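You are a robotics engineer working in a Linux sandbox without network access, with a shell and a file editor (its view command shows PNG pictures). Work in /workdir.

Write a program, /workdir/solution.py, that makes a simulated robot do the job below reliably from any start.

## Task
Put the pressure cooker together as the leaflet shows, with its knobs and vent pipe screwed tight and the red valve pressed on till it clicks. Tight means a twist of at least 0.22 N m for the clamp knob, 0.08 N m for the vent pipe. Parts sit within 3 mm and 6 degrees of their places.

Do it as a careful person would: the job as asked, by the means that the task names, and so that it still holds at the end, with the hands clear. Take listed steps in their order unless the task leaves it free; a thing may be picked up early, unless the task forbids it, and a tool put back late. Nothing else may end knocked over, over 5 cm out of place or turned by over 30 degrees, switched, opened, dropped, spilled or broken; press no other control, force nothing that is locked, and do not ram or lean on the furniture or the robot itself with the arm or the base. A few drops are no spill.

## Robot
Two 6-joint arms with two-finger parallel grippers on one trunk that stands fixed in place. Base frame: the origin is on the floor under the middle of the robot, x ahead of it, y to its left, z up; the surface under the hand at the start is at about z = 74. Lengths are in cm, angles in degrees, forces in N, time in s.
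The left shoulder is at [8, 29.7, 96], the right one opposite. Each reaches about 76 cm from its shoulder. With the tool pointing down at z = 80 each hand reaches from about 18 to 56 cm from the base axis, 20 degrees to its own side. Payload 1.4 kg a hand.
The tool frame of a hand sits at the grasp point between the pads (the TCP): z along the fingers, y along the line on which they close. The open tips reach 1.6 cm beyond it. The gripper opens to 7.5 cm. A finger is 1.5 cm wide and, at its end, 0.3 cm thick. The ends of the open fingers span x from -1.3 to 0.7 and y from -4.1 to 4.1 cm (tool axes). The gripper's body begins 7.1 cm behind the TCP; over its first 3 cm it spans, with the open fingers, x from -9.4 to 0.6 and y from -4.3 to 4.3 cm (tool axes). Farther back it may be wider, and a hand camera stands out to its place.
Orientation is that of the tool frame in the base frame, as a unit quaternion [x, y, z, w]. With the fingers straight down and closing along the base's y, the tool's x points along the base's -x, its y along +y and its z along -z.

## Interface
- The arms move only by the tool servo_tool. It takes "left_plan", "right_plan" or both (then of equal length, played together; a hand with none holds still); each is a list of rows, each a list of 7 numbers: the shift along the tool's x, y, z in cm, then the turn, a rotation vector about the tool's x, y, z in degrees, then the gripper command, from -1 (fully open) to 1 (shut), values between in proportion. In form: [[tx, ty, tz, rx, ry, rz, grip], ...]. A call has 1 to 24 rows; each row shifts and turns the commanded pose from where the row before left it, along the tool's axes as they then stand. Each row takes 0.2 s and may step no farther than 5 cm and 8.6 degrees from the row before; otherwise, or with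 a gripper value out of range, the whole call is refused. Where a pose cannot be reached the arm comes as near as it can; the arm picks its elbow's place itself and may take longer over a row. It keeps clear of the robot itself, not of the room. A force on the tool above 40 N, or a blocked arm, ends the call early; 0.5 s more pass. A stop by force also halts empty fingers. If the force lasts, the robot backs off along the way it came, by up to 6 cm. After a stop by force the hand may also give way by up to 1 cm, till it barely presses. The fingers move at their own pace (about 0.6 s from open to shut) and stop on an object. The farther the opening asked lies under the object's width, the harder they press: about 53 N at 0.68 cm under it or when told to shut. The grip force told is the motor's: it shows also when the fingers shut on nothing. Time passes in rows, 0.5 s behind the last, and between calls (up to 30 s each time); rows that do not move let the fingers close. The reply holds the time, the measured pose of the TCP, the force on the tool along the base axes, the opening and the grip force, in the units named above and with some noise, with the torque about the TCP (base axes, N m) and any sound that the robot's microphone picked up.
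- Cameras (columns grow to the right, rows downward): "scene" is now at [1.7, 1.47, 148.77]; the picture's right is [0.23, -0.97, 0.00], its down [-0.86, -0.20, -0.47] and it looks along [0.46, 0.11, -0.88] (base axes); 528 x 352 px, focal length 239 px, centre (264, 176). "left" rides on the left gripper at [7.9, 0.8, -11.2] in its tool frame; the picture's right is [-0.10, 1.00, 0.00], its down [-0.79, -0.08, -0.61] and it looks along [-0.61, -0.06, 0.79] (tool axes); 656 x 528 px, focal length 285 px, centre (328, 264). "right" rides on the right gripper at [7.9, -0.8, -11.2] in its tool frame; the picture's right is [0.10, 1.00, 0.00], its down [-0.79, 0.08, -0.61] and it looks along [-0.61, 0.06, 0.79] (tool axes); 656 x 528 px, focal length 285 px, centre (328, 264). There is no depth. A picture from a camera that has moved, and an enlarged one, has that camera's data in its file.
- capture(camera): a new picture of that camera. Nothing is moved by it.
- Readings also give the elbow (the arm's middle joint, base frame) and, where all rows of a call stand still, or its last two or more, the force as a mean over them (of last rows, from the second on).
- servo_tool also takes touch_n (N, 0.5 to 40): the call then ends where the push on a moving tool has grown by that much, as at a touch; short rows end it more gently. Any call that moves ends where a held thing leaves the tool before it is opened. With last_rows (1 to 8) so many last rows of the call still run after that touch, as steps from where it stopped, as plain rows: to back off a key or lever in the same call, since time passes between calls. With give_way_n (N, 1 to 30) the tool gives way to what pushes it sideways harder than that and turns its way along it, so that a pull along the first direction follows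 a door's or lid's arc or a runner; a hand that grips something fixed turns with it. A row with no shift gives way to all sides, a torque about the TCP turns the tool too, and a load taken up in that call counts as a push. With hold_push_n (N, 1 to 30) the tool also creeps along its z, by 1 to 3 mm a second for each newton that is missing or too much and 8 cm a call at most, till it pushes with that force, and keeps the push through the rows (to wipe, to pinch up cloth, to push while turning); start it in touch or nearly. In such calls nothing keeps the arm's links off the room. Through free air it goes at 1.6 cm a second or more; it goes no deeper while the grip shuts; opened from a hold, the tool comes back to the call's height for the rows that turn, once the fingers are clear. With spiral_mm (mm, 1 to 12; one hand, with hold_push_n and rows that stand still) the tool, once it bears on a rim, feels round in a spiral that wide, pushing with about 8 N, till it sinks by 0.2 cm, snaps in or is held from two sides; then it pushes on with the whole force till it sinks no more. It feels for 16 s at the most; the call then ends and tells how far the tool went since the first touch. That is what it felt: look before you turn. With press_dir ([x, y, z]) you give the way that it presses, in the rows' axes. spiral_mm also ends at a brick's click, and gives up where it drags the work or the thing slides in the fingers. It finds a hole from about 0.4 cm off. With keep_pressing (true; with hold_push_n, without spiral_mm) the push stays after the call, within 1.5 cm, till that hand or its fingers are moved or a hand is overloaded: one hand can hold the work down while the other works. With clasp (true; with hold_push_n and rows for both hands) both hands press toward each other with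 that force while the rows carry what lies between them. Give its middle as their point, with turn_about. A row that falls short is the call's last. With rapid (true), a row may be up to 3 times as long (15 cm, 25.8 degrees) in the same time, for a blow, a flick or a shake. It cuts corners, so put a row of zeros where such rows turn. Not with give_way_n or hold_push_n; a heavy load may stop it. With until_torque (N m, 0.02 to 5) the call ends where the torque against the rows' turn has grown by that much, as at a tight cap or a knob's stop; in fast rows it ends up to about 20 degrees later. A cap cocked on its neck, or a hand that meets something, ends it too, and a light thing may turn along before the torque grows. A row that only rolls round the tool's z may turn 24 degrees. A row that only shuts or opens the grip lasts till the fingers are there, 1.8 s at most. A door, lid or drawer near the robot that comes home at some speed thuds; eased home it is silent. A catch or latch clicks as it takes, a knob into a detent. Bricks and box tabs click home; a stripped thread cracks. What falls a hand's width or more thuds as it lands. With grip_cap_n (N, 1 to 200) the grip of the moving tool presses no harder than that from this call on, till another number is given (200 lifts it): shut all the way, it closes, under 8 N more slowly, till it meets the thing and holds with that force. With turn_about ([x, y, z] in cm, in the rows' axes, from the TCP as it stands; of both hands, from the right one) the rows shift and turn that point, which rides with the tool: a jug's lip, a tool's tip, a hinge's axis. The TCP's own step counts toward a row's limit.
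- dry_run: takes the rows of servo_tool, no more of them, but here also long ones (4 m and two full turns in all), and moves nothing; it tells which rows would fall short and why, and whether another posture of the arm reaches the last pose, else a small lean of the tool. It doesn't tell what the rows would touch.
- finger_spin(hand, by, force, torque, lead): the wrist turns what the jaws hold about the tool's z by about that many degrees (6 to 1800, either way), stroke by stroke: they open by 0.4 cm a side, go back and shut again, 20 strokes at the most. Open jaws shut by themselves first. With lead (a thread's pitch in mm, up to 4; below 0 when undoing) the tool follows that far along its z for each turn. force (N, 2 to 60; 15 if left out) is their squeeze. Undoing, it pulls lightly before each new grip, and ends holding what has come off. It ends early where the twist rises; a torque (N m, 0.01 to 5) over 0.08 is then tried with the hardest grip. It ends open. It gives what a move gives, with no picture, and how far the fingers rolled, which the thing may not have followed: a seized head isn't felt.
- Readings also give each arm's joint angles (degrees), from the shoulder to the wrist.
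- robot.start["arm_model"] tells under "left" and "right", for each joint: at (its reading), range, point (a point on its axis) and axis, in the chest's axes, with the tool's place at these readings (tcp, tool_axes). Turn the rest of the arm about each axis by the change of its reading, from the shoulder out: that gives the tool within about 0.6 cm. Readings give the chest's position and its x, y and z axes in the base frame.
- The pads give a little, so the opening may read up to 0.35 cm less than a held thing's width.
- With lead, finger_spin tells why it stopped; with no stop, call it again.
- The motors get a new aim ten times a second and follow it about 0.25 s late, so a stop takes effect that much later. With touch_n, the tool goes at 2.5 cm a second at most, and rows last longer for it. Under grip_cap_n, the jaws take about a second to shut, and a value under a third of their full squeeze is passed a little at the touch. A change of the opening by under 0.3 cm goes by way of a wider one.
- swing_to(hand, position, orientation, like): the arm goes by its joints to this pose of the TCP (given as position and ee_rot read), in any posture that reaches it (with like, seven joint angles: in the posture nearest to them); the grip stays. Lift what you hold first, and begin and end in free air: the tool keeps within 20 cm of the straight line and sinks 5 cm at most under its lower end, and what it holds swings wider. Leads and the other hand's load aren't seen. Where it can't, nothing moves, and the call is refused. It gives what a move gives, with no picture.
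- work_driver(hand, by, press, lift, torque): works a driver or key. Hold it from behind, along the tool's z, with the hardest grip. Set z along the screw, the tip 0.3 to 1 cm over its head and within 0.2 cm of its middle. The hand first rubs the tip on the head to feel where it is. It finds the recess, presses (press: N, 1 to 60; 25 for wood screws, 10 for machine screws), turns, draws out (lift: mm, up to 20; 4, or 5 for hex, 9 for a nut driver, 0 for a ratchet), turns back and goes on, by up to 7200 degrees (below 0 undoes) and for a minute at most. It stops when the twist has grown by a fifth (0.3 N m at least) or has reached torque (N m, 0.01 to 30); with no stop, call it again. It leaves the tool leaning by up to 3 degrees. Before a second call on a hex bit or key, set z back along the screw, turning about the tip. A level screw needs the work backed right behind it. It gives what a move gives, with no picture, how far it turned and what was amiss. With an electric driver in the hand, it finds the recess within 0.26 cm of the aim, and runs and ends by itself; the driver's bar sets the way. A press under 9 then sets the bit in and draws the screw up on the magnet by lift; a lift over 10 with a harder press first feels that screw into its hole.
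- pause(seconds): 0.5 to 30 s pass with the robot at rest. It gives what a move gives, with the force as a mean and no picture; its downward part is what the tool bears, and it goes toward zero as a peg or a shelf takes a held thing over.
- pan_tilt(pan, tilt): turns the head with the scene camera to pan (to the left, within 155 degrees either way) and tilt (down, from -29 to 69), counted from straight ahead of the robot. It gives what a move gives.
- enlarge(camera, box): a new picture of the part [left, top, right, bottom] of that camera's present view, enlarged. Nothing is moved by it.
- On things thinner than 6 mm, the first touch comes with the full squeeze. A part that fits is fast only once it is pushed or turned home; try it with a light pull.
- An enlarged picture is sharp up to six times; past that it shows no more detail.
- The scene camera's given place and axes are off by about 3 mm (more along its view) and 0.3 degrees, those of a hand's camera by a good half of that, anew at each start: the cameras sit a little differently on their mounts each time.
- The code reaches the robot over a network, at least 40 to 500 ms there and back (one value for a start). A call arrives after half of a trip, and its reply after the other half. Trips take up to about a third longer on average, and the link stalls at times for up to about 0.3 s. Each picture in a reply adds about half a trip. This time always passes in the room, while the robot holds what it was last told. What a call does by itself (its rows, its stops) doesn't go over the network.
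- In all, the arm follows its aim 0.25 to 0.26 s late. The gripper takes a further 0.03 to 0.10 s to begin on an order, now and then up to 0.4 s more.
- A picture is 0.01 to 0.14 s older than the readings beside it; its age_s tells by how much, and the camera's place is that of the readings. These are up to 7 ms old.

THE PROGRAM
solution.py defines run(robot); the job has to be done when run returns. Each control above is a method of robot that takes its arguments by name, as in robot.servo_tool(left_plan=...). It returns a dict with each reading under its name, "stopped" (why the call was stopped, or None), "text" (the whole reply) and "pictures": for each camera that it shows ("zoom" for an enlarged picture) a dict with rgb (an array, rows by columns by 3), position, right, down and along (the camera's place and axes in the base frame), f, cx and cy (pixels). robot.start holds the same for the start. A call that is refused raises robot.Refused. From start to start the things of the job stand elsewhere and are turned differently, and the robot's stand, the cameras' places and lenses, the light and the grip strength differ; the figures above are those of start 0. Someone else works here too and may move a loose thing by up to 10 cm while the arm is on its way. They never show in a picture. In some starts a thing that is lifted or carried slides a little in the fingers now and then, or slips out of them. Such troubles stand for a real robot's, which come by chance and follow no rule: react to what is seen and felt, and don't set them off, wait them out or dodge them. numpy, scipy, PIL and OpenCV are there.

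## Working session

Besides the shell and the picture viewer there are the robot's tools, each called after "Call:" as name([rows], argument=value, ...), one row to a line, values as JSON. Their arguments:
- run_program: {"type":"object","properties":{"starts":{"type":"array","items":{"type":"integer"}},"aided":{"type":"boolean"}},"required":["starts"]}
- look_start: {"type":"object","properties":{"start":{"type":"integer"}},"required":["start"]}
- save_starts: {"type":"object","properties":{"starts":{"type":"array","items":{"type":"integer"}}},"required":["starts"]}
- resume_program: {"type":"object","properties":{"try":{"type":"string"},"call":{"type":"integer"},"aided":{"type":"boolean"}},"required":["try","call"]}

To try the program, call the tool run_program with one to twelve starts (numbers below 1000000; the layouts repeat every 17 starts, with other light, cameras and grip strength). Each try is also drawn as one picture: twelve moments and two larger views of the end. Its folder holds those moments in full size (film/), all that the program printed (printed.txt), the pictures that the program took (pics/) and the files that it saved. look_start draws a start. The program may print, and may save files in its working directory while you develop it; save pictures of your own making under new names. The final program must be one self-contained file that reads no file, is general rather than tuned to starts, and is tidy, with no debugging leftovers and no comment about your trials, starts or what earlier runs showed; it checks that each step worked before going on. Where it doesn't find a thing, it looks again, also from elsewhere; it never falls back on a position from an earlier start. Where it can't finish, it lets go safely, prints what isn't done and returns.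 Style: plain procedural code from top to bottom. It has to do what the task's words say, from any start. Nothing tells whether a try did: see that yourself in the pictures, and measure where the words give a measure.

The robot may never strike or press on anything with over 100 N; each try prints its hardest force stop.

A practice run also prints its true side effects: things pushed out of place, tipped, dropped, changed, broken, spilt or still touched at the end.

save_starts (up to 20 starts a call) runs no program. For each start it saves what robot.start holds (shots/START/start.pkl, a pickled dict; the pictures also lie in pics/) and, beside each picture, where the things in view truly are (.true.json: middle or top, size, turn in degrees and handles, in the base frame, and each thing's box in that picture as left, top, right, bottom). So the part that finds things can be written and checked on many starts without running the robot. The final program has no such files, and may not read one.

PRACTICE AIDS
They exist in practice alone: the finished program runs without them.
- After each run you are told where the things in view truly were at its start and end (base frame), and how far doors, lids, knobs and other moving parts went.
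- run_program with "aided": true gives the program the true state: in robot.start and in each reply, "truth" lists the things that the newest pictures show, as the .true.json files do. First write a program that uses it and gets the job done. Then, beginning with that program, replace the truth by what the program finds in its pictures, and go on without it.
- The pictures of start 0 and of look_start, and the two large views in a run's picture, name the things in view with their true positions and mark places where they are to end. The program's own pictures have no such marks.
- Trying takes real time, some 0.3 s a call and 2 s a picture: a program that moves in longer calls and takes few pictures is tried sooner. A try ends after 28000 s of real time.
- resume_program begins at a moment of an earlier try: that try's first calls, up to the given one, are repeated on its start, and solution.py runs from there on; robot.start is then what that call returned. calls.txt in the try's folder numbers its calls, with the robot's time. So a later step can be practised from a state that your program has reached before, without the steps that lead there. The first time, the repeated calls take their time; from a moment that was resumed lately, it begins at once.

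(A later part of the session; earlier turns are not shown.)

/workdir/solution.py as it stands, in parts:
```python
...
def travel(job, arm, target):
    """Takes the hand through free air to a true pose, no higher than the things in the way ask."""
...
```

```bash
cd /workdir; cp solution.py old/solution_027.py
cat > brief.sh <<'E'
#!/bin/bash
# brief.sh RUNDIR [extra grep -v pattern]
grep -v "look OK\|\] travel.*lack 0\.[0-2]\|line_up\|CHECKPOINT\|TRUTH pot\|\] hold\|\] pot \[\|cand \|SURVEY\|FINAL\|picked${2:+\|$2}" runs/$1/printed.txt | cut -c1-${W:-170}
E
chmod +x brief.sh; ./brief.sh 027_start4
```

```text
[44 66s] plan basket right 0.87 0.87 lean 35.0 yaw 22 to 37 best there 0.87
[52 80s]   TRUTH basket [40.5, -16.9, 79.1] yaw -90.0 tilt 0 | mine [ 39.89 -17.24  79.09] -90.0 0.2
[66 96s] lowered basket [0.2  0.03 0.29] [-2.  -1.5 -0.1]
[70 98s] mounted basket True [ 0.3  -0.1   0.55] False
[70 98s]   TRUTH basket [48.7, 7.0, 79.6] yaw -75.0 tilt 0 | mine [48.38  6.62 79.58] -74.9 0.6
[77 112s] plan basket left 0.96 0.97 lean 20.0 yaw -30 to -30 best there 0.97
[87 128s]   TRUTH basket [48.7, 7.0, 79.6] yaw -75.0 tilt 0 | mine [48.37  6.53 79.55] -74.9 0.1
[90 131s] travel [47.99  6.64 94.42] via 104 lack 1.25
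[103 150s] lowered basket [ 0.07 -0.04  0.28] [ 1.  0. -1.]
[107 152s] mounted basket True [ 0.1  -0.14  0.59] True
[107 152s]   TRUTH basket [48.5, 7.0, 79.6] yaw -75.0 tilt 0 | mine [48.12  6.41 79.55] -75.2 0.6
[107 152s] DONE basket put in
[113 160s] plan ring right 0.99 0.28 lean 15.0 yaw 0 to -30 best there 0.31
[124 176s]   TRUTH ring [57.0, -28.9, 76.4] yaw -90.0 tilt 0 | mine [ 56.51 -29.33  76.41] -90.0 0.7
[147 206s] lowered ring [0.06 0.38 0.19] [0.  0.8 0.4]
[151 208s] mounted ring True [0.1  0.21 1.47] False
[151 208s]   TRUTH ring [48.8, 7.1, 85.3] yaw -121.0 tilt 1 | mine [48.29  6.59 85.36] -119.4 1.5
[170 236s] mounted ring True [0.28 0.06 1.36] False
[170 236s]   TRUTH ring [48.8, 7.1, 85.3] yaw -121.0 tilt 1 | mine [48.34  6.62 85.28] -119.4 1.4
[188 261s] mounted ring True [ 0.12 -0.1   0.29] True
[188 261s]   TRUTH ring [48.7, 7.0, 85.1] yaw -121.0 tilt 0 | mine [48.19  6.54 85.12] -119.4 0.3
[188 261s] DONE ring laid in
[194 270s] plan lid left 0.94 0.94 lean 20.0 yaw -15 to -15 best there 0.97
[207 287s]   TRUTH lid [56.0, 33.6, 77.9] yaw -90.0 tilt 0 | mine [55.52 33.23 78.  ] -90.0 0.1
[228 306s] lowered lid [0.02 0.02 0.07] [-0.1  0.1 -3.6]
[232 308s] mounted lid True [ 0.04 -0.02  0.55] True
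[232 308s]   TRUTH lid [48.5, 6.9, 87.6] yaw -90.0 tilt 0 | mine [48.04  6.45 87.74] -90.2 0.6
[232 308s] DONE lid put on
[238 322s] plan left knob left 0.99 0.57 lean 15.0 yaw 15 to -83 best there 0.57
[251 342s]   TRUTH knob [33.3, 37.7, 76.5] yaw -52.0 tilt 0 | mine [32.81 37.25 76.52] -90.0 0.4
[251 342s]   TRUTH knob [35.8, 43.3, 76.5] yaw -54.0 tilt 0 | mine [35.27 42.84 76.55] -90.0 0.6
[264 358s] lowered left knob [0.04 0.68 0.14] [-0.5 -0.4  4.1]
[269 360s] mounted left knob True [0.01 0.75 0.58] True
[269 360s]   TRUTH knob [48.7, 17.4, 88.0] yaw -149.0 tilt 0 | mine [48.21 16.88 88.1 ] -187.3 0.6
[269 360s]   TRUTH knob [35.8, 43.3, 76.5] yaw -54.0 tilt 0 | mine [35.27 42.84 76.55] -90.0 0.6
[269 360s] DONE left knob put on
[275 369s] plan right knob left 0.91 0.51 lean 30.0 yaw 22 to -68 best there 0.51
[285 380s]   TRUTH knob [48.7, 17.4, 88.0] yaw -149.0 tilt 0 | mine [48.21 16.88 88.1 ] -187.3 0.6
[285 380s]   TRUTH knob [35.8, 43.3, 76.5] yaw -54.0 tilt 0 | mine [35.18 42.87 76.56] -90.0 0.4
[303 400s] lowered right knob [0.05 0.71 0.46] [ 0.1 -0.8  4.1]
[308 402s] mounted right knob True [0.05 0.77 0.93] True
[308 402s]   TRUTH knob [48.7, 17.4, 88.0] yaw -149.0 tilt 0 | mine [48.14 16.86 88.1 ] -186.9 0.6
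[308 402s]   TRUTH knob [48.5, -3.4, 88.0] yaw -145.0 tilt 0 | mine [48.04 -3.94 88.12] -181.3 0.9
[308 402s] DONE right knob put on
[315 414s] come_over knob left 5.0 71.25 -108.75
[388 573s] come_over knob right 15.0 105.0 -37.5
[515 818s] call 18 [47.4  -3.06 88.52] F [0.  0.3 0.3] T [-0.23  0.23 -0.05] gap 3.46 stopped in row 14 (right hand): the torque grew by the amount asked; the co 
[523 829s] creep 3.0 0.11
[525 832s] creep 6.0 0.2
[527 834s] creep 9.0 0.2
[529 836s] creep 12.0 0.22
[531 839s] creep 15.0 0.27
[533 841s] creep 18.0 0.3
[535 844s] creep 21.0 0.32
[537 846s] creep 24.0 0.33
[539 849s] creep 27.0 0.4
[541 851s] creep 30.0 0.44
[543 854s] come_over knob left 5.0 75.0 -105.0
[575 926s] call 23 [49.79 18.25 89.01] F [-2.8  2.1 -2.7] T [-0.13 -0.29 -0.06] gap 3.4 stopped in row 21 (left hand): the torque grew by the amount asked; the com 
[584 938s] creep 3.0 0.07
[586 941s] creep 6.0 0.07
[588 943s] creep 9.0 0.11
[590 946s] creep 12.0 0.06
[592 948s] creep 15.0 0.11
[594 950s] creep 18.0 0.03
[596 953s] creep 21.0 0.13
[598 955s] creep 24.0 0.11
[600 958s] creep 27.0 0.1
[602 960s] creep 30.0 0.07
[604 963s] creep 33.0 0.07
[606 965s] creep 36.0 0.11
[608 968s] creep 39.0 0.08
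[610 970s] creep 42.0 0.1
[612 972s] creep 45.0 0.09
[614 975s] creep 48.0 0.07
[621 983s] call 23 [50.04 18.23 89.02] F [2.9 0.2 1.9] T [ 0.13  0.31 -0.07] gap 3.46 stopped in row 3 (left hand): the torque grew by the amount asked; the comm 
[629 991s] creep 3.0 0.1
[631 994s] creep 6.0 0.12
[633 996s] creep 9.0 0.13
[635 999s] creep 12.0 0.19
[637 1001s] creep 15.0 0.16
[639 1004s] creep 18.0 0.19
[641 1006s] creep 21.0 0.15
[643 1008s] creep 24.0 0.18
[645 1011s] creep 27.0 0.19
[647 1013s] creep 30.0 0.22
[649 1016s] creep 33.0 0.27
[651 1018s] creep 36.0 0.24
[653 1021s] creep 39.0 0.28
[655 1023s] creep 42.0 0.42
[657 1026s] come_over knob right 25.0 112.5 -45.0
[676 1057s] creep 3.0 0.3
[678 1059s] creep 6.0 0.41
[680 1062s] creep 9.0 0.41
[682 1064s] DONE knobs tightened
[689 1072s] plan vent pipe left 0.05 0.06 lean 20.0 yaw 22 to -22 best there 0.16
[689 1072s] plan vent pipe right 0.0 0.0 lean 0.0 yaw 180 to 166 best there 0.13
[689 1072s] set_aside vent left 0.97 from tilt 1 to [36.11 26.69 75.2 ] tilt 0 yaw 0 tool [ 0.04 -9.5  -7.54] [-0.65 -9.99 -7.48]
[702 1089s]   TRUTH vent [31.0, 30.3, 76.0] yaw -118.0 tilt 0 | mine [30.48 29.91 76.07] -90.0 0.8
[711 1098s] call 4 [35.7  26.72 77.36] F [ 0.9 -0.5  1.3] T [-0.02  0.02  0.  ] gap 2.21 stopped in row 4 (left hand): the force on the tool changed by as much as w 
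[719 1106s] plan vent pipe left 0.93 0.16 lean 25.0 yaw -7 to -22 best there 0.16
[719 1106s] plan vent pipe right 0.81 0.13 lean 45.0 yaw 60 to 68 best there 0.13
[729 1120s]   TRUTH vent [36.6, 27.0, 77.2] yaw -118.0 tilt 0 | mine [35.96 26.55 77.37] -89.5 0.9
[745 1138s] lowered vent pipe [0.07 0.59 0.25] [-0.6  0.3  0.3]
[750 1141s] mounted vent pipe True [0.08 0.4  1.  ] True
[750 1141s]   TRUTH vent [54.0, 7.7, 89.6] yaw -132.0 tilt 0 | mine [53.52  7.2  89.71] -104.5 1.0
[750 1141s] DONE vent pipe put on
[757 1151s] come_over vent left 30.0 30.0 -82.5
[834 1284s] call 15 [53.24  7.55 91.01] F [ 2.1 -0.4  2.7] T [ 0.04 -0.01 -0.09] gap 0.57 stopped in row 11 (left hand): the torque grew by the amount asked; the com 
[836 1286s] come_over vent left 25.0 15.0 -52.5
[852 1305s] creep 3.0 0.16
[854 1307s] creep 6.0 0.17
[856 1310s] creep 9.0 0.19
[858 1312s] creep 12.0 0.37
[860 1314s] DONE vent pipe tightened
[866 1322s] plan valve left 0.92 0.15 lean 5.0 yaw -52 to -15 best there 0.15
[866 1322s] plan valve right 0.9 0.01 lean 25.0 yaw 53 to 45 best there 0.01
[879 1341s]   TRUTH valve [30.1, 1.2, 75.0] yaw -110.0 tilt 0 | mine [29.62  0.68 74.95] -90.0 0.7
[894 1367s] lowered valve [0.11 0.67 0.29] [ 1.8 -0.9  5.8]
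[895 1368s] press 0.3 [3.  0.8 5. ]
[896 1368s] press 0.6 [-1.9  1.5  6.2]
[897 1369s] press 0.9 [0.2 0.8 8.8]
[898 1370s] call 1 [44.88  9.43 89.25] F [0.9 0.7 7.7] T [ 0.    0.02 -0.01] gap 1.68  ['heard: snap']
[898 1370s] press 1.2 [0.9 0.7 7.7]
[904 1373s] mounted valve True [0.09 0.22 0.85] True
[904 1373s]   TRUTH valve [45.5, 10.0, 88.2] yaw -73.0 tilt 0 | mine [44.96  9.49 88.42] -52.4 1.1
[904 1373s] DONE valve pressed on
[910 1383s] plan weight left 0.91 0.0 lean 0.0 yaw -22 to 165 best there 0.78
[910 1383s] plan weight right 0.0 0.0 lean 0.0 yaw -180 to 165 best there 0.69
[910 1383s] set_aside weight left 0.98 from tilt 0 to [36.11 21.69 75.2 ] tilt 0 yaw 15 tool [ -1.76  -9.74 -22.45] [-0.65 -9.99 -7.48]
[922 1404s]   TRUTH weight [30.7, 20.6, 75.4] yaw -55.0 tilt 0 | mine [30.17 20.25 75.46] -90.0 1.5
[939 1420s] plan weight left 0.9 0.78 lean 30.0 yaw -15 to -22 best there 0.78
[950 1433s]   TRUTH weight [36.7, 22.2, 76.6] yaw -40.0 tilt 0 | mine [36.22 21.65 76.68] -75.1 0.4
[955 1440s] call 11 [45.86 15.84 95.04] F [ 0.8 -0.7  1. ] T [-0.04  0.01  0.  ] gap 0.0 stopped in row 9 (left hand): the held thing left the tool; the commanded p 
Trying again: the left arm was stopped on its way: stopped in row 9 (left hand): the held thing left the tool; the commanded pose is now the measured one.
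[962 1446s] plan weight left 0.9 0.78 lean 30.0 yaw -15 to -22 best there 0.78
[974 1464s]   TRUTH weight [37.3, 22.8, 76.6] yaw -58.0 tilt 0 | mine [36.25 22.21 76.59] -90.0 0.2
[1001 1490s] lowered weight [ 0.02 -0.03  0.22] [ 2.  -0.8  1.5]
[1006 1493s] mounted weight True [ 0.01 -0.05  0.49] True
[1006 1493s]   TRUTH weight [54.0, 7.7, 91.1] yaw -65.0 tilt 0 | mine [53.55  7.23 91.11] -96.7 0.1
[1006 1493s] DONE weight put on
The cooker is assembled.
```

```bash
cd /workdir; awk -F'[][ ]' '$2>=100 && $2<=232' runs/027_start4/printed.txt | grep "look\|TRUTH\|line_up" | sed 's/hand \[[^]]*\] \[[^]]*\]//' | cut -c1-150; grep "stroke" runs/027_start4/printed.txt | cut -c1-130
```

```text
[102 144s] look OK 12  board:0.79/58 pot:0.80/692 basket:0.83/217(0.17) ring:0.83/135 pot (48.16, 6.48, -0.5)
[102 144s] line_up basket 1.5 miss [ 0.02 -0.11 -0.01] [-0.2  -0.31 -0.  ]
[107 152s] look OK 2  board:0.80/72 pot:0.81/644 basket:0.83/254(0.16) ring:0.85/155 pot (48.16, 6.49, -0.5)
[107 152s]   TRUTH pot [48.6, 7.0, 81.5] yaw -90.0 tilt 0 | mine [48.16  6.49 81.55] -90.5 0.0
[107 152s]   TRUTH basket [48.5, 7.0, 79.6] yaw -75.0 tilt 0 | mine [48.12  6.41 79.55] -75.2 0.6
[116 167s] look OK 2  board:0.84/79 ring:0.83/421(0.16) pot
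[118 170s] look OK 2  board:0.83/70 ring:0.82/404 pot
[123 174s] look OK 2  board:0.83/62 ring:0.81/330 pot
[124 176s]   TRUTH ring [57.0, -28.9, 76.4] yaw -90.0 tilt 0 | mine [ 56.51 -29.33  76.41] -90.0 0.7
[127 178s] look OK 2  board:0.84/80 ring:0.80/319(0.24) pot
[130 184s] look OK 12  board:0.83/128 pot:0.79/584 basket:0.82/208 ring:0.82/503 pot (48.15, 6.49, -0.3)
[130 184s] line_up ring 1.1 miss [ 0.2  -0.2   1.74] [ 0.01 -0.38 -0.  ]
[134 194s] look OK 2  board:0.82/118 pot:0.74/445(0.13) basket:0.81/217(0.13) ring:0.81/505(0.23) pot (48.27, 6.52, -0.2)
[134 194s] line_up ring 1.1 miss [-0.1  -0.18  0.08] [ 0.33 -0.5  -0.  ]
[140 199s] look OK 2  board:0.82/120 pot:0.73/410 basket:0.80/220 ring:0.81/505(0.10) pot (48.33, 6.54, -0.1)
[140 199s] line_up ring 1.1 miss [-0.11 -0.05 -0.02] [0.08 0.18 0.  ]
[146 204s] look OK 2  board:0.82/122 pot:0.76/406 basket:0.80/223 ring:0.81/501(0.29) pot (48.27, 6.52, -0.3)
[146 204s] line_up ring 1.1 miss [-0.09 -0.04 -0.21] [-0.23  0.22  0.  ]
[151 208s] look OK 2  board:0.83/139 pot:0.73/484 basket:0.82/232 ring:0.84/654(0.22) pot (48.21, 6.55, -0.3)
[151 208s]   TRUTH pot [48.6, 6.9, 81.5] yaw -90.0 tilt 0 | mine [48.21  6.55 81.54] -90.3 0.0
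[151 208s]   TRUTH ring [48.8, 7.1, 85.3] yaw -121.0 tilt 1 | mine [48.29  6.59 85.36] -119.4 1.5
[162 226s] look OK 12  board:0.86/104 pot:0.76/297(0.16) basket:0.80/163(0.16) ring:0.83/382 pot (48.09, 6.46, -0.3)
[164 230s] look OK 2  board:0.87/92 pot:0.76/271 basket:0.79/162 ring:0.81/377 pot (48.07, 6.46, -0.3)
[170 236s] look OK 2  board:0.86/136 pot:0.79/460 basket:0.81/195 ring:0.85/488(0.32) pot (48.11, 6.46, -0.3)
[170 236s]   TRUTH pot [48.6, 6.9, 81.5] yaw -90.0 tilt 0 | mine [48.11  6.46 81.61] -90.3 0.0
[170 236s]   TRUTH ring [48.8, 7.1, 85.3] yaw -121.0 tilt 1 | mine [48.34  6.62 85.28] -119.4 1.4
[180 254s] look OK 2  board:0.86/104 pot:0.77/292 basket:0.80/171 ring:0.82/382 pot (48.12, 6.47, -0.3)
[182 255s] look OK 2  board:0.86/90 pot:0.76/267 basket:0.80/171 ring:0.82/384 pot (48.12, 6.48, -0.3)
[188 261s] look OK 2  board:0.85/135 pot:0.74/473 basket:0.81/196 ring:0.85/469(0.14) pot (48.1, 6.47, -0.2)
[188 261s]   TRUTH pot [48.6, 6.9, 81.5] yaw -90.0 tilt 0 | mine [48.1   6.47 81.61] -90.2 0.0
[188 261s]   TRUTH ring [48.7, 7.0, 85.1] yaw -121.0 tilt 0 | mine [48.19  6.54 85.12] -119.4 0.3
[197 277s] look OK 2  board:0.81/114 pot:0.73/78 ring:0.85/34 lid:0.76/402(0.32) pot (48.15, 6.53, -0.2)
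[199 280s] look OK 2  board:0.82/113 lid:0.75/440 pot
[204 284s] look OK 2  board:0.83/106 lid:0.77/471 pot
[207 287s]   TRUTH lid [56.0, 33.6, 77.9] yaw -90.0 tilt 0 | mine [55.52 33.23 78.  ] -90.0 0.1
[210 289s] look OK 2  board:0.85/81 lid:0.75/465(0.21) pot
[213 293s] look OK 2  board:0.83/118 pot:0.82/240 basket:0.90/2 ring:0.85/113 lid:0.79/711(0.19) pot (48.09, 6.47, -0.3)
[213 293s] line_up lid 2.95 miss [-0.21  0.24  1.1 ] [ 1.03  0.23 -0.31]
[218 297s] look OK 2  board:0.83/121 pot:0.81/240 ring:0.83/113 lid:0.78/712(0.18) pot (48.09, 6.47, -0.3)
[218 297s] line_up lid 2.95 miss [ 0.07  0.24 -0.02] [ 0.27 -0.33  0.08]
[221 299s] look OK 2  board:0.83/119 pot:0.82/244 ring:0.79/116 lid:0.78/712(0.14) pot (48.09, 6.46, -0.3)
[221 299s] line_up lid 2.95 miss [0.12 0.08 0.14] [-0.1  -0.3   0.07]
[224 301s] look OK 2  board:0.82/121 pot:0.81/239 ring:0.81/107 lid:0.78/717 pot (48.1, 6.46, -0.3)
[224 301s] line_up lid 2.95 miss [-0.02  0.14 -0.08] [ 0.08 -0.01  0.13]
[227 303s] look OK 2  board:0.84/121 pot:0.82/241 ring:0.79/117 lid:0.78/712 pot (48.1, 6.45, -0.4)
[227 303s] line_up lid 2.95 miss [0.07 0.05 0.08] [-0.04 -0.17  0.13]
[232 308s] look OK 12  board:0.83/145 pot:0.82/263 ring:0.00/8 lid:0.80/723 pot (48.1, 6.46, -0.3)
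[232 308s]   TRUTH pot [48.6, 6.9, 81.5] yaw -90.0 tilt 0 | mine [48.1   6.46 81.61] -90.3 0.0
[232 308s]   TRUTH lid [48.5, 6.9, 87.6] yaw -90.0 tilt 0 | mine [48.04  6.45 87.74] -90.2 0.6
[329 438s] stroke left knob 0 off [0.08 0.74 0.44] pot [48.03  6.53] -0.7 TRUE 86.7 tilt 0 rel yaw -59.0
[336 453s] stroke left knob 179 off [0.07 0.71 0.74] pot [48.1  6.7] -1.1 TRUE 86.7 tilt 0 rel yaw 122.0
[343 469s] stroke left knob 358 off [0.07 0.65 0.7 ] pot [48.11  6.76] -1.4 TRUE 86.6 tilt 0 rel yaw -58.0
[350 486s] stroke left knob 538 off [0.05 0.6  0.6 ] pot [48.13  6.84] -1.6 TRUE 86.6 tilt 0 rel yaw 124.0
[357 502s] stroke left knob 717 off [0.05 0.54 0.62] pot [48.17  6.99] -1.5 TRUE 86.5 tilt 0 rel yaw -55.0
[364 518s] stroke left knob 895 off [0.04 0.49 0.54] pot [48.2   7.12] -1.5 TRUE 86.4 tilt 0 rel yaw 130.0
[371 534s] stroke left knob 1074 off [0.03 0.42 0.84] pot [48.25  7.22] -1.7 TRUE 86.4 tilt 0 rel yaw -37.0
[378 550s] stroke left knob 1253 off [0.02 0.4  0.77] pot [48.25  7.31] -2.0 TRUE 86.3 tilt 0 rel yaw 156.0
[385 565s] stroke left knob 1432 off [0.01 0.34 0.48] pot [48.23  7.34] -1.5 TRUE 86.3 tilt 0 rel yaw -3.0
[404 602s] stroke right knob 0 off [0.04 0.7  0.49] pot [48.42  7.46] -1.3 TRUE 86.7 tilt 0 rel yaw -55.0
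[412 617s] stroke right knob 142 off [0.03 0.66 0.55] pot [48.4   7.41] -1.6 TRUE 86.7 tilt 0 rel yaw 162.0
[419 631s] stroke right knob 283 off [0.01 0.62 0.69] pot [48.48  7.38] -1.1 TRUE 86.6 tilt 0 rel yaw 21.0
[426 645s] stroke right knob 425 off [0.02 0.56 0.84] pot [48.52  7.37] -0.5 TRUE 86.6 tilt 0 rel yaw -122.0
[433 660s] stroke right knob 567 off [0.03 0.51 1.13] pot [48.59  7.27] -0.5 TRUE 86.5 tilt 0 rel yaw 96.0
[440 673s] stroke right knob 708 off [0.01 0.46 0.93] pot [48.58  7.2 ] -0.4 TRUE 86.5 tilt 0 rel yaw -46.0
[447 687s] stroke right knob 850 off [0.03 0.4  0.7 ] pot [48.56  7.2 ] -0.4 TRUE 86.4 tilt 0 rel yaw 174.0
[454 700s] stroke right knob 992 off [0.05 0.34 0.42] pot [48.57  7.17] -0.6 TRUE 86.4 tilt 0 rel yaw 32.0
[461 714s] stroke right knob 1133 off [0.02 0.33 0.84] pot [48.58  7.17] -0.6 TRUE 86.3 tilt 0 rel yaw -110.0
[468 728s] stroke right knob 1275 off [0.04 0.3  1.06] pot [48.58  7.18] -0.5 TRUE 86.3 tilt 0 rel yaw 109.0
[477 745s] stroke right knob 1418 off [0.02 0.22 1.18] pot [48.57  7.18] -0.4 TRUE 86.2 tilt 0 rel yaw -33.0
[484 759s] stroke right knob 1560 off [0.03 0.18 1.15] pot [48.56  7.15] -0.7 TRUE 86.2 tilt 0 rel yaw -173.0
[491 772s] stroke right knob 1702 off [0.01 0.11 0.94] pot [48.54  7.13] -0.6 TRUE 86.2 tilt 0 rel yaw 45.0
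[500 788s] stroke right knob 1844 off [0.02 0.07 0.72] pot [48.53  7.16] -0.8 TRUE 86.1 tilt 0 rel yaw -96.0
[507 802s] stroke right knob 1986 off [0.03 0.01 0.53] pot [48.5   7.14] -1.1 TRUE 86.1 tilt 0 rel yaw 122.0
[514 815s] stroke right knob 2129 off [0.05 0.02 0.82] pot [48.52  7.13] -1.3 TRUE 86.0 tilt 0 rel yaw -20.0
[521 826s] stroke right knob 2231 off [ 0.04 -0.02  1.04] pot [48.43  7.21] -2.4 TRUE 86.0 tilt 0 rel yaw -122.0
[560 881s] stroke left knob 1610 off [0.06 0.09 0.39] pot [48.35  7.42] -3.9 TRUE 86.2 tilt 0 rel yaw 179.0
[567 898s] stroke left knob 1790 off [0.05 0.08 0.55] pot [48.49  7.57] -5.0 TRUE 86.1 tilt 0 rel yaw 2.0
[574 917s] stroke left knob 1968 off [0.01 0.08 0.88] pot [48.58  7.68] -5.0 TRUE 86.1 tilt 0 rel yaw -174.0
[582 936s] stroke left knob 2125 off [0.02 0.06 0.96] pot [48.73  7.85] -5.5 TRUE 86.0 tilt 0 rel yaw 30.0
[620 981s] stroke left knob 2172 off [0.05 0.04 0.79] pot [48.95  8.1 ] -6.9 TRUE 86.0 tilt 0 rel yaw -12.0
[627 989s] stroke left knob 2185 off [0.06 0.02 0.86] pot [48.97  8.15] -6.9 TRUE 86.0 tilt 0 rel yaw -24.0
[674 1054s] stroke right knob 2258 off [0.03 0.02 0.54] pot [49.02  8.2 ] -10.4 TRUE 86.0 tilt 0 rel yaw -142.0
[770 1171s] stroke vent pipe 0 off [0.13 0.43 1.01] pot [49.22  8.18] -14.3 TRUE 87.6 tilt 0 rel yaw -28.0
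[777 1183s] stroke vent pipe 112 off [0.18 0.44 0.88] pot [49.23  8.2 ] -14.4 TRUE 87.6 tilt 0 rel yaw -139.0
[784 1196s] stroke vent pipe 224 off [0.15 0.39 0.91] pot [49.23  8.19] -14.4 TRUE 87.6 tilt 0 rel yaw 110.0
[791 1207s] stroke vent pipe 336 off [0.19 0.38 0.86] pot [49.24  8.2 ] -14.4 TRUE 87.5 tilt 0 rel yaw -2.0
[798 1219s] stroke vent pipe 448 off [0.15 0.33 0.96] pot [49.23  8.22] -14.4 TRUE 87.5 tilt 0 rel yaw -114.0
[805 1231s] stroke vent pipe 560 off [0.17 0.31 0.9 ] pot [49.23  8.23] -14.3 TRUE 87.5 tilt 0 rel yaw 135.0
[812 1243s] stroke vent pipe 672 off [0.19 0.29 0.91] pot [49.24  8.22] -14.3 TRUE 87.4 tilt 0 rel yaw 23.0
[819 1255s] stroke vent pipe 783 off [0.17 0.24 0.93] pot [49.25  8.22] -14.3 TRUE 87.4 tilt 0 rel yaw -87.0
[826 1266s] stroke vent pipe 895 off [0.19 0.23 0.82] pot [49.25  8.23] -14.2 TRUE 87.4 tilt 0 rel yaw 161.0
[833 1280s] stroke vent pipe 1007 off [0.16 0.18 0.99] pot [49.25  8.22] -14.3 TRUE 87.3 tilt 0 rel yaw 50.0
[850 1302s] stroke vent pipe 1084 off [0.16 0.16 0.93] pot [49.24  8.21] -14.3 TRUE 87.3 tilt 0 rel yaw -19.0
```

```bash
cd /workdir; W=150 ./brief.sh 027_start0 "TRUTH\|DONE\|creep [0-9.]* 0.[01]\|press 0" | awk 'NR>3'; echo; W=150 ./brief.sh 027_start6 "TRUTH\|DONE\|creep [0-9.]* 0.[01]\|press 0\|lowered"
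```

```text
[82 127s] plan ring right 0.99 0.29 lean 15.0 yaw 0 to -15 best there 0.32
[99 159s] lowered ring [0.08 0.12 0.06] [-1.8 -1.8  1.8]
[103 161s] mounted ring True [ 0.07 -0.07  0.34] True
[110 171s] plan lid left 0.82 0.76 lean 35.0 yaw -21 to 29 best there 0.97
[135 208s] lowered lid [0.08 0.23 0.21] [ 1.2 -1.1 -3. ]
[139 211s] mounted lid True [ 0.05 -0.03  0.14] True
[145 225s] plan left knob left 0.99 0.58 lean 15.0 yaw -7 to -91 best there 0.58
[169 258s] call 5 [47.83 16.58 89.38] F [-0.9 -0.3  1.8] T [-0.03 -0.18 -0.03] gap 3.48 stopped in row 5 (left hand): the force on the tool changed by
[169 258s] lowered left knob [0.07 0.77 0.13] [-0.9 -0.3  1.8]
[174 261s] mounted left knob True [0.02 0.73 0.77] True
[180 270s] plan right knob left 0.9 0.5 lean 30.0 yaw 8 to -69 best there 0.5
[203 300s] lowered right knob [0.05 0.66 0.11] [-2.5  0.8  1.9]
[208 302s] mounted right knob True [0.01 0.82 0.59] True
[215 314s] come_over knob left 0.0 71.25 -108.75
[221 327s] call 1 [47.45 16.35 92.34] F [0.  0.  0.7] T [0.03 0.   0.01] gap 4.48  ['left hand out of reach, approached as far as the arm can: row 1 (
[223 329s] call 1 [47.46 16.38 92.28] F [-1.7 -0.1 -0.2] T [ 0.    0.01 -0.02] gap 4.48  ['left hand out of reach, approached as far as the arm can: r
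[292 479s] come_over knob right 15.0 112.5 -45.0
[411 728s] call 20 [47.61 -4.41 88.46] F [-2.9 -1.4 -0.2] T [-0.01 -0.26 -0.13] gap 3.44 stopped in row 5 (right hand): the torque grew by the amount 
[421 740s] creep 6.0 0.22
[423 743s] creep 9.0 0.26
[425 746s] creep 12.0 0.32
[427 748s] creep 15.0 0.35
[429 751s] creep 18.0 0.31
[431 754s] creep 21.0 0.29
[433 756s] creep 24.0 0.32
[435 759s] creep 27.0 0.35
[437 761s] come_over knob left 5.0 71.25 -108.75
[474 847s] call 23 [50.46 17.26 88.84] F [-0.6  1.1  0.9] T [-0.12 -0.22 -0.06] gap 3.46 stopped in row 9 (left hand): the torque grew by the amount a
[490 867s] creep 15.0 0.22
[492 870s] creep 18.0 0.22
[494 872s] creep 21.0 0.22
[496 875s] creep 24.0 0.4
[498 878s] creep 27.0 0.46
[500 880s] come_over knob right 15.0 112.5 -45.0
[517 909s] creep 3.0 0.26
[519 912s] creep 6.0 0.43
[527 922s] plan vent pipe left 0.25 0.06 lean 20.0 yaw 15 to -25 best there 0.16
[527 922s] plan vent pipe right 0.0 0.0 lean 0.0 yaw -180 to 162 best there 0.13
[527 922s] set_aside vent left 0.98 from tilt 0 to [36.67 21.98 75.2 ] tilt 0 yaw -22 tool [ 0.52 -9.51  7.49] [ -1.31  -9.94 -14.96]
[546 947s] call 4 [36.32 22.03 77.36] F [ 1.5 -1.   2.4] T [ 0.01  0.   -0.01] gap 2.26 stopped in row 4 (left hand): the force on the tool changed by
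[554 956s] plan vent pipe left 0.94 0.16 lean 25.0 yaw -15 to -25 best there 0.16
[554 956s] plan vent pipe right 0.82 0.13 lean 45.0 yaw 60 to 65 best there 0.13
[585 993s] lowered vent pipe [0.11 0.36 0.26] [1.6 0.7 3.7]
[590 995s] mounted vent pipe True [0.09 0.41 1.01] True
[597 1007s] come_over vent left 35.0 37.5 -90.0
[668 1139s] call 16 [52.19  6.07 91.03] F [ 0.5 -0.4  2.8] T [ 0.07 -0.05 -0.1 ] gap 0.59 stopped in row 10 (left hand): the torque grew by the amount
[670 1141s] come_over vent left 25.0 15.0 -60.0
[688 1164s] creep 6.0 0.41
[697 1175s] plan valve left 0.93 0.15 lean 5.0 yaw 15 to -18 best there 0.15
[714 1197s] call 14 [47.08 28.48 94.16] F [1.5 0.2 0.3] T [ 0.03  0.01 -0.02] gap 0.0 stopped in row 9 (left hand): the held thing left the tool; the 
Trying again: the left arm was stopped on its way: stopped in row 9 (left hand): the held thing left the tool; the commanded pose is now the measured 
[721 1203s] plan valve left 0.93 0.15 lean 5.0 yaw 15 to -18 best there 0.15
[748 1241s] lowered valve [0.04 0.62 0.21] [0.2 0.2 4.1]
[752 1245s] call 2 [44.04  8.67 89.21] F [0.8 0.  7.5] T [ 0.05 -0.02  0.02] gap 1.69  ['heard: snap']
[752 1245s] press 1.2 [0.8 0.  7.5]
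[758 1249s] mounted valve True [0.07 0.33 0.49] True
[758 1249s] come_over valve left 5.0 60.0 -120.0
[775 1274s] press 1.2 [ 1.   0.3 12.7]
[776 1275s] press 1.5 [-0.3  1.2 15. ]
[777 1276s] press 1.8 [ 0.7  1.8 20.2]
[778 1277s] press 2.1 [ 0.1  1.6 23.2]
[779 1278s] press 2.4 [-0.2  2.6 26. ]
[780 1279s] press 2.7 [-1.   2.7 28.1]
[786 1282s] mounted valve True [0.02 0.05 2.84] True
[792 1293s] plan weight left 0.0 0.0 lean 0.0 yaw 88 to 147 best there 0.78
[792 1293s] set_aside weight left 0.6 from tilt 90 to [36.3  21.93 75.25] tilt 15 yaw -165 tool [-29.05  18.38  83.91] [  2.95 -44.93   7.11]
[821 1332s] plan weight left 0.95 0.78 lean 30.0 yaw 8 to -25 best there 0.78
[845 1364s] lowered weight [0.11 0.1  0.66] [ 0.1  0.  -0.2]
[850 1366s] mounted weight True [ 0.03 -0.02  0.08] True
The cooker is assembled.

[42 59s] plan basket left 0.92 0.97 lean 20.0 yaw -53 to -28 best there 1.0
[77 100s] mounted basket True [ 0.07 -0.11  0.73] True
[83 111s] plan ring right 0.96 0.26 lean 20.0 yaw 7 to -13 best there 0.27
[120 147s] mounted ring True [0.02 0.14 1.8 ] False
[138 171s] mounted ring True [ 0.09 -0.11  0.25] True
[144 180s] plan lid left 0.95 0.97 lean 15.0 yaw -15 to -13 best there 1.0
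[165 207s] mounted lid True [0.17 0.08 0.83] True
[171 220s] plan left knob left 0.0 0.42 lean 0.0 yaw -177 to -88 best there 0.42
[171 220s] plan left knob right 0.0 0.0 lean 0.0 yaw -177 to -178 best there 0.13
[171 220s] set_aside knob left 0.84 from tilt 51 to [32.93 -4.75 75.23] tilt 10 yaw -142 tool [-0.13  4.31  3.49] [  55.2    18.74 -133.26]
[206 263s] plan left knob left 0.79 0.39 lean 20.0 yaw 38 to -88 best there 0.42
[234 298s] call 5 [46.72 19.51 89.7 ] F [ 0.1 -0.6  1.7] T [ 0.13  0.15 -0.03] gap 3.4 stopped in row 5 (left hand): the force on the tool changed by 
[239 300s] mounted left knob True [0.04 0.93 1.6 ] True
[245 309s] plan right knob left 0.9 0.53 lean 30.0 yaw 37 to -80 best there 0.53
[278 343s] mounted right knob True [0.04 0.82 0.71] True
[285 353s] come_over knob left 0.0 75.0 -105.0
[359 509s] come_over knob right 20.0 105.0 -30.0
[500 757s] call 17 [47.29 -1.55 88.3 ] F [ 0.7 -0.2  1.3] T [ 0.23  0.12 -0.05] gap 3.4 stopped in row 10 (right hand): the torque grew by the amount 
[514 773s] creep 12.0 0.27
[516 775s] creep 15.0 0.23
[518 778s] creep 18.0 0.23
[520 780s] creep 21.0 0.3
[522 782s] creep 24.0 0.2
[524 785s] creep 27.0 0.25
[526 787s] creep 30.0 0.38
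[528 790s] creep 33.0 0.32
[530 792s] creep 36.0 0.27
[532 794s] creep 39.0 0.42
[534 796s] come_over knob left 0.0 78.75 -101.25
[541 811s] call 2 [47.95 19.31 92.24] F [-3.6  1.3 -0.4] T [-0.01 -0.01  0.02] gap 4.49  ['left hand out of reach, approached as far as the arm can: r
[542 812s] call 1 [48.2  19.56 92.01] F [-2.5  0.3 -0.2] T [ 0.   -0.02  0.01] gap 4.49  ['left hand out of reach, approached as far as the arm can: r
[543 813s] call 1 [48.38 19.83 91.89] F [-3.1  0.8 -0.6] T [-0.03  0.01 -0.01] gap 4.49  ['left hand out of reach, approached as far as the arm can: r
[544 813s] call 1 [48.51 19.85 91.89] F [-1.7  0.5 -0.6] T [-0.02 -0.01 -0.03] gap 4.49  ['left hand out of reach, approached as far as the arm can: r
[569 869s] call 23 [49.69 20.27 88.89] F [-0.7  0.6  0.4] T [-0.03  0.39  0.01] gap 3.43 stopped in row 23 (left hand): the torque grew by the amount 
[583 888s] creep 12.0 0.24
[585 891s] creep 15.0 0.2
[587 893s] creep 18.0 0.2
[589 896s] creep 21.0 0.22
[593 900s] creep 27.0 0.28
[595 903s] creep 30.0 0.34
[597 905s] creep 33.0 0.44
[599 907s] come_over knob right 20.0 105.0 -30.0
[619 937s] creep 3.0 0.28
[621 940s] creep 6.0 0.41
[623 942s] creep 9.0 0.47
[632 952s] plan vent pipe left 0.48 0.0 lean 0.0 yaw -23 to 167 best there 0.16
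[632 952s] plan vent pipe right 0.0 0.0 lean 0.0 yaw 180 to 167 best there 0.11
[632 952s] set_aside vent left 0.8 from tilt 1 to [33.16 22.43 75.2 ] tilt 0 yaw 30 tool [  0.38   0.77 -22.51] [0.  0.  7.5]
[659 979s] call 4 [32.94 22.48 77.31] F [0.  0.7 1.5] T [ 0.04 -0.01 -0.04] gap 2.21 stopped in row 4 (left hand): the force on the tool changed by as
[667 987s] plan vent pipe left 0.93 0.16 lean 25.0 yaw -15 to -21 best there 0.16
[667 987s] plan vent pipe right 0.81 0.11 lean 45.0 yaw 60 to 69 best there 0.11
[698 1017s] mounted vent pipe True [0.08 0.41 1.11] True
[704 1026s] come_over vent left 30.0 37.5 -90.0
[777 1146s] call 16 [52.52  9.26 90.9 ] F [ 2.1 -0.4  0.2] T [ 0.01  0.01 -0.1 ] gap 0.54 stopped in row 9 (left hand): the torque grew by the amount 
[779 1148s] come_over vent left 20.0 22.5 -60.0
[801 1172s] creep 12.0 0.26
[803 1174s] creep 15.0 0.36
[811 1184s] plan valve left 0.94 0.15 lean 5.0 yaw 7 to -16 best there 0.15
[811 1184s] plan valve right 0.0 0.0 lean 5.0 yaw 180 to 164 best there 0.0
[844 1218s] call 2 [44.19 11.62 89.07] F [ 0.6 -1.   8.7] T [-0.01 -0.01 -0.04] gap 1.67  ['heard: snap']
[844 1218s] press 1.2 [ 0.6 -1.   8.7]
[850 1221s] mounted valve True [0.02 0.06 1.64] True
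[856 1230s] plan weight left 0.58 0.0 lean 0.0 yaw -23 to -159 best there 0.81
[856 1230s] plan weight right 0.69 0.0 lean 0.0 yaw 172 to -159 best there 0.69
[856 1230s] set_aside weight right 0.89 from tilt 0 to [33.16 -8.57 75.2 ] tilt 0 yaw -135 tool [ -0.2   -0.58 172.5 ] [ 0.   0.  37.5]
[862 1250s] call 2 [26.92 15.79 80.53] F [-0.5  0.3  0.8] T [-0.02  0.03 -0.01] gap 4.15  ['right hand out of reach, approached as far as the arm can:
[863 1251s] call 2 [26.96 15.8  80.52] F [-0.6 -1.4  0.3] T [ 0.05 -0.02 -0.03] gap 4.15  ['right hand out of reach, approached as far as the arm can:
[864 1252s] call 2 [26.96 15.8  80.51] F [-1.7 -0.6  0.5] T [ 0.01  0.03 -0.01] gap 4.15  ['right hand out of reach, approached as far as the arm can:
[865 1253s] call 2 [26.96 15.8  80.51] F [ 0.  -1.4 -1.2] T [ 0.04  0.03 -0.03] gap 4.15  ['right hand out of reach, approached as far as the arm can:
[868 1254s] call 3 [26.87 15.79 80.55] F [-1.5 -1.5  0.7] T [-0.02  0.03 -0.04] gap 4.15  ['right hand out of reach, approached as far as the arm can:
[869 1255s] call 3 [26.88 15.79 80.54] F [-0.2 -1.9  0.1] T [ 0.    0.02 -0.04] gap 4.15  ['right hand out of reach, approached as far as the arm can:
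[870 1256s] call 3 [26.89 15.79 80.54] F [ 0.4 -1.2 -0.3] T [-0.01  0.01 -0.04] gap 4.15  ['right hand out of reach, approached as far as the arm can:
[871 1256s] call 3 [26.89 15.79 80.54] F [-0.2 -1.   1.3] T [ 0.   -0.01 -0.05] gap 4.15  ['right hand out of reach, approached as far as the arm can:
[874 1258s] call 3 [26.88 15.79 80.53] F [-0.4 -1.  -0.9] T [ 0.01 -0.01 -0.02] gap 4.15  ['right hand out of reach, approached as far as the arm can:
[875 1258s] call 3 [26.89 15.79 80.52] F [ 0.1 -0.8  0.4] T [ 0.02  0.03 -0.01] gap 4.15  ['right hand out of reach, approached as far as the arm can:
[876 1259s] call 3 [26.87 15.79 80.54] F [-0.6 -0.7  0.4] T [ 0.02  0.   -0.01] gap 4.15  ['right hand out of reach, approached as far as the arm can:
[877 1260s] call 3 [26.87 15.78 80.54] F [ 0.6 -0.3  0.2] T [0.   0.02 0.01] gap 4.15  ['right hand out of reach, approached as far as the arm can: ro
Trying again: the weight has slipped.
[887 1273s] plan weight left 0.71 0.0 lean 0.0 yaw -22 to -159 best there 0.81
[887 1273s] plan weight right 0.67 0.0 lean 0.0 yaw 173 to -159 best there 0.69
[887 1273s] set_aside weight right 0.89 from tilt 1 to [33.16 -8.57 75.2 ] tilt 0 yaw -135 tool [  0.37   1.04 172.5 ] [ 0.   0.  37.5]
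[893 1296s] call 2 [26.99 15.9  80.58] F [-0.3 -0.3  0.9] T [ 0.   -0.04  0.  ] gap 4.11  ['right hand out of reach, approached as far as the arm can:
[894 1297s] call 2 [26.99 15.9  80.57] F [-0.2 -0.5  0.3] T [-0.02 -0.05 -0.02] gap 4.11  ['right hand out of reach, approached as far as the arm can:
[895 1298s] call 2 [26.99 15.89 80.57] F [0.2 0.2 0.1] T [ 0.   -0.01 -0.03] gap 4.11  ['right hand out of reach, approached as far as the arm can: ro
[896 1298s] call 2 [26.99 15.89 80.56] F [ 0.5 -0.8  1.4] T [-0.05 -0.05 -0.03] gap 4.11  ['right hand out of reach, approached as far as the arm can:
[899 1300s] call 3 [27.02 15.9  80.54] F [-0.4 -0.9  0.4] T [-0.02 -0.02  0.01] gap 4.11  ['right hand out of reach, approached as far as the arm can:
[900 1301s] call 3 [27.02 15.89 80.54] F [-0.3 -0.8  0.5] T [ 0.02 -0.03 -0.02] gap 4.11  ['right hand out of reach, approached as far as the arm can:
[901 1302s] call 3 [27.02 15.89 80.53] F [ 0.2 -0.1 -0.4] T [ 0.01  0.01 -0.06] gap 4.11  ['right hand out of reach, approached as far as the arm can:
[902 1302s] call 3 [27.02 15.89 80.53] F [-0.6 -0.2  0.4] T [-0.03  0.    0.  ] gap 4.11  ['right hand out of reach, approached as far as the arm can:
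[905 1304s] call 3 [27.   15.87 80.51] F [-0.3 -0.3  0.3] T [ 0.02  0.   -0.02] gap 4.11  ['right hand out of reach, approached as far as the arm can:
[906 1305s] call 3 [27.   15.87 80.51] F [-0.1 -0.6  0.2] T [-0.02  0.01  0.  ] gap 4.11  ['right hand out of reach, approached as far as the arm can:
[907 1306s] call 3 [27.   15.87 80.51] F [ 0.5 -0.5  0. ] T [-0.03 -0.02  0.02] gap 4.11  ['right hand out of reach, approached as far as the arm can:
[908 1306s] call 3 [27.   15.87 80.5 ] F [-0.7 -1.1  0.6] T [-0.02  0.02 -0.01] gap 4.11  ['right hand out of reach, approached as far as the arm can:
Trying again: the weight has slipped.
[918 1320s] plan weight left 0.65 0.0 lean 0.0 yaw -23 to -159 best there 0.81
[918 1320s] plan weight right 0.69 0.0 lean 0.0 yaw 172 to -159 best there 0.69
[918 1320s] set_aside weight right 0.89 from tilt 1 to [33.16 -8.57 75.2 ] tilt 0 yaw -135 tool [  0.06   0.83 172.5 ] [ 0.   0.  37.5]
[924 1344s] call 3 [27.12 15.82 80.42] F [ 1.1 -0.8  0.1] T [-0.03 -0.04 -0.06] gap 4.11  ['right hand out of reach, approached as far as the arm can:
[925 1344s] call 2 [27.13 15.82 80.42] F [ 0.3 -0.7  0.6] T [-0.04 -0.01 -0.01] gap 4.11  ['right hand out of reach, approached as far as the arm can:
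[926 1345s] call 2 [27.13 15.81 80.42] F [ 0.1 -0.9  0.2] T [ 0.   -0.01  0.  ] gap 4.11  ['right hand out of reach, approached as far as the arm can:
[927 1346s] call 2 [27.09 15.66 80.09] F [0.5 2.4 0.2] T [ 0.   -0.03  0.01] gap 4.11  ['right hand out of reach, approached as far as the arm can: ro
[930 1348s] call 3 [27.06 15.7  80.07] F [ 0.   1.1 -1. ] T [-0.01 -0.03 -0.01] gap 4.11  ['right hand out of reach, approached as far as the arm can:
[931 1348s] call 3 [27.06 15.7  80.08] F [-0.3  0.2  0.3] T [ 0.02 -0.02 -0.01] gap 4.11  ['right hand out of reach, approached as far as the arm can:
[932 1349s] call 3 [27.06 15.71 80.09] F [-0.4  0.3  0.3] T [-0.01 -0.02 -0.01] gap 4.11  ['right hand out of reach, approached as far as the arm can:
[933 1350s] call 3 [27.07 15.71 80.09] F [-0.1  1.1 -1. ] T [-0.01  0.02  0.02] gap 4.11  ['right hand out of reach, approached as far as the arm can:
[936 1351s] call 3 [27.11 15.73 80.13] F [ 0.5  0.6 -1.3] T [0.01 0.01 0.03] gap 4.11  ['right hand out of reach, approached as far as the arm can: ro
[937 1352s] call 3 [27.11 15.73 80.14] F [-0.4  0.2 -0.1] T [-0.02  0.01 -0.04] gap 4.11  ['right hand out of reach, approached as far as the arm can:
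[938 1353s] call 3 [27.1  15.73 80.14] F [ 0.9  0.2 -0.1] T [ 0.    0.   -0.02] gap 4.11  ['right hand out of reach, approached as far as the arm can:
[939 1354s] call 3 [27.1  15.74 80.14] F [ 0.  -0.3 -0.7] T [ 0.01 -0.03 -0.03] gap 4.11  ['right hand out of reach, approached as far as the arm can:
Trying again: the weight has slipped.
[949 1367s] plan weight left 0.67 0.0 lean 0.0 yaw -23 to -159 best there 0.81
[949 1367s] plan weight right 0.66 0.0 lean 0.0 yaw 173 to -159 best there 0.69
[949 1367s] set_aside weight right 0.88 from tilt 1 to [33.16 -8.57 75.2 ] tilt 0 yaw -135 tool [  0.07   1.29 172.5 ] [ 0.   0.  37.5]
[955 1390s] call 3 [27.35 15.94 80.41] F [-0.1  0.3  0.1] T [0.03 0.02 0.02] gap 4.11  ['right hand out of reach, approached as far as the arm can: ro
[956 1391s] call 2 [27.36 15.94 80.4 ] F [-0.4 -0.4  0.1] T [ 0.   -0.03  0.01] gap 4.11  ['right hand out of reach, approached as far as the arm can:
[957 1392s] call 2 [27.36 15.92 80.39] F [0.7 0.  0.2] T [ 0.01  0.   -0.03] gap 4.11  ['right hand out of reach, approached as far as the arm can: ro
[958 1392s] call 2 [27.36 15.92 80.39] F [-0.3  0.2  0.1] T [ 0.   -0.05 -0.02] gap 4.11  ['right hand out of reach, approached as far as the arm can:
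[961 1394s] call 3 [27.35 15.94 80.4 ] F [ 0.   0.8 -0.1] T [-0.02 -0.03 -0.03] gap 4.11  ['right hand out of reach, approached as far as the arm can:
[962 1394s] call 3 [27.35 15.94 80.39] F [-0.5  0.5  0.5] T [-0.01 -0.01  0.02] gap 4.11  ['right hand out of reach, approached as far as the arm can:
[963 1395s] call 3 [27.35 15.94 80.38] F [-0.6  0.1 -0.2] T [-0.02 -0.01 -0.02] gap 4.11  ['right hand out of reach, approached as far as the arm can:
[964 1396s] call 3 [27.35 15.93 80.38] F [ 0.2 -1.   0.5] T [-0.01  0.   -0.02] gap 4.11  ['right hand out of reach, approached as far as the arm can:
[967 1398s] call 3 [27.33 15.95 80.39] F [ 0.1 -0.3  0.6] T [-0.01 -0.03 -0.02] gap 4.11  ['right hand out of reach, approached as far as the arm can:
[968 1398s] call 3 [27.33 15.95 80.38] F [-0.2  0.   0.2] T [-0.04  0.01  0.  ] gap 4.11  ['right hand out of reach, approached as far as the arm can:
[969 1399s] call 3 [27.33 15.94 80.38] F [ 0.3 -0.7  0.5] T [ 0.   -0.03  0.01] gap 4.11  ['right hand out of reach, approached as far as the arm can:
[970 1400s] call 3 [27.33 15.94 80.38] F [ 0.6 -1.   0.4] T [-0.01 -0.01 -0.06] gap 4.11  ['right hand out of reach, approached as far as the arm can:
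Trying again: the weight has slipped.
[980 1413s] plan weight left 0.63 0.0 lean 0.0 yaw -22 to -159 best there 0.81
[980 1413s] plan weight right 0.68 0.0 lean 0.0 yaw 173 to -159 best there 0.69
[980 1413s] set_aside weight right 0.89 from tilt 1 to [33.16 -8.57 75.2 ] tilt 0 yaw -135 tool [ -0.17   1.12 172.5 ] [ 0.   0.  37.5]
[1005 1458s] call 4 [33.17 -8.72 77.61] F [-1.4 -1.2 -0.3] T [ 0.02 -0.02  0.02] gap 2.69 stopped in row 4 (right hand): the force on the tool changed
[1013 1466s] plan weight left 0.94 0.81 lean 25.0 yaw -53 to -24 best there 0.81
[1051 1507s] mounted weight True [ 0.05 -0.03  0.74] True
The cooker is assembled.
```

```bash
cd /workdir; grep "TRUTH valve" runs/027_start0/printed.txt | cut -c1-140; grep "^86[2-3]:\|^86[23] \|^54[1] " runs/027_start6/calls.txt; grep -h "out of reach" runs/027_start6/printed.txt | sed -n '1p;5p' | cut -c100-400; ls -la --time-style=full-iso runs/027_start4/pics | awk '{print $7,$9}' | sed -n '60,80p'; ls runs/027_start4/pics/*.png | wc -l; du -sh runs; df -h /workdir | tail -1
```

```text
[709 1191s]   TRUTH valve [44.4, 38.3, 76.1] yaw 61.0 tilt 0 | mine [44.43 38.25 76.27] -90.0 0.4
[735 1227s]   TRUTH valve [45.3, 38.6, 76.1] yaw 73.0 tilt 0 | mine [45.3  38.48 76.28] -89.9 0.3
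[758 1249s]   TRUTH valve [44.3, 8.6, 88.3] yaw 41.0 tilt 0 | mine [44.29  8.51 88.51] -122.7 0.4
[786 1282s]   TRUTH valve [44.2, 8.6, 88.0] yaw 41.0 tilt 2 | mine [44.31  8.46 88.24] -122.9 3.2
541 811.1 s servo_tool
862 1250.4 s servo_tool
863 1251.2 s servo_tool
d out of reach, approached as far as the arm can: row 2 (row 2: joint 4 at its end']
and out of reach, approached as far as the arm can: row 1 (row 1: the arm would mee']
00:00:00.000000000 053_zoom.json
00:00:00.000000000 053_zoom.png
00:00:00.000000000 057_right.json
00:00:00.000000000 057_right.png
00:00:00.000000000 059_right.json
00:00:00.000000000 059_right.png
00:00:00.000000000 061_right.json
00:00:00.000000000 061_right.png
00:00:00.000000000 066_right.json
00:00:00.000000000 066_right.png
00:00:00.000000000 069_right.json
00:00:00.000000000 069_right.png
00:00:00.000000000 070_zoom.json
00:00:00.000000000 070_zoom.png
00:00:00.000000000 072_right.json
00:00:00.000000000 072_right.png
00:00:00.000000000 073_zoom.json
00:00:00.000000000 073_zoom.png
00:00:00.000000000 077_right.json
00:00:00.000000000 077_right.png
00:00:00.000000000 078_zoom.json
372
1.9G	runs
/dev/vda        252G  3.5G   78G   5% /
```

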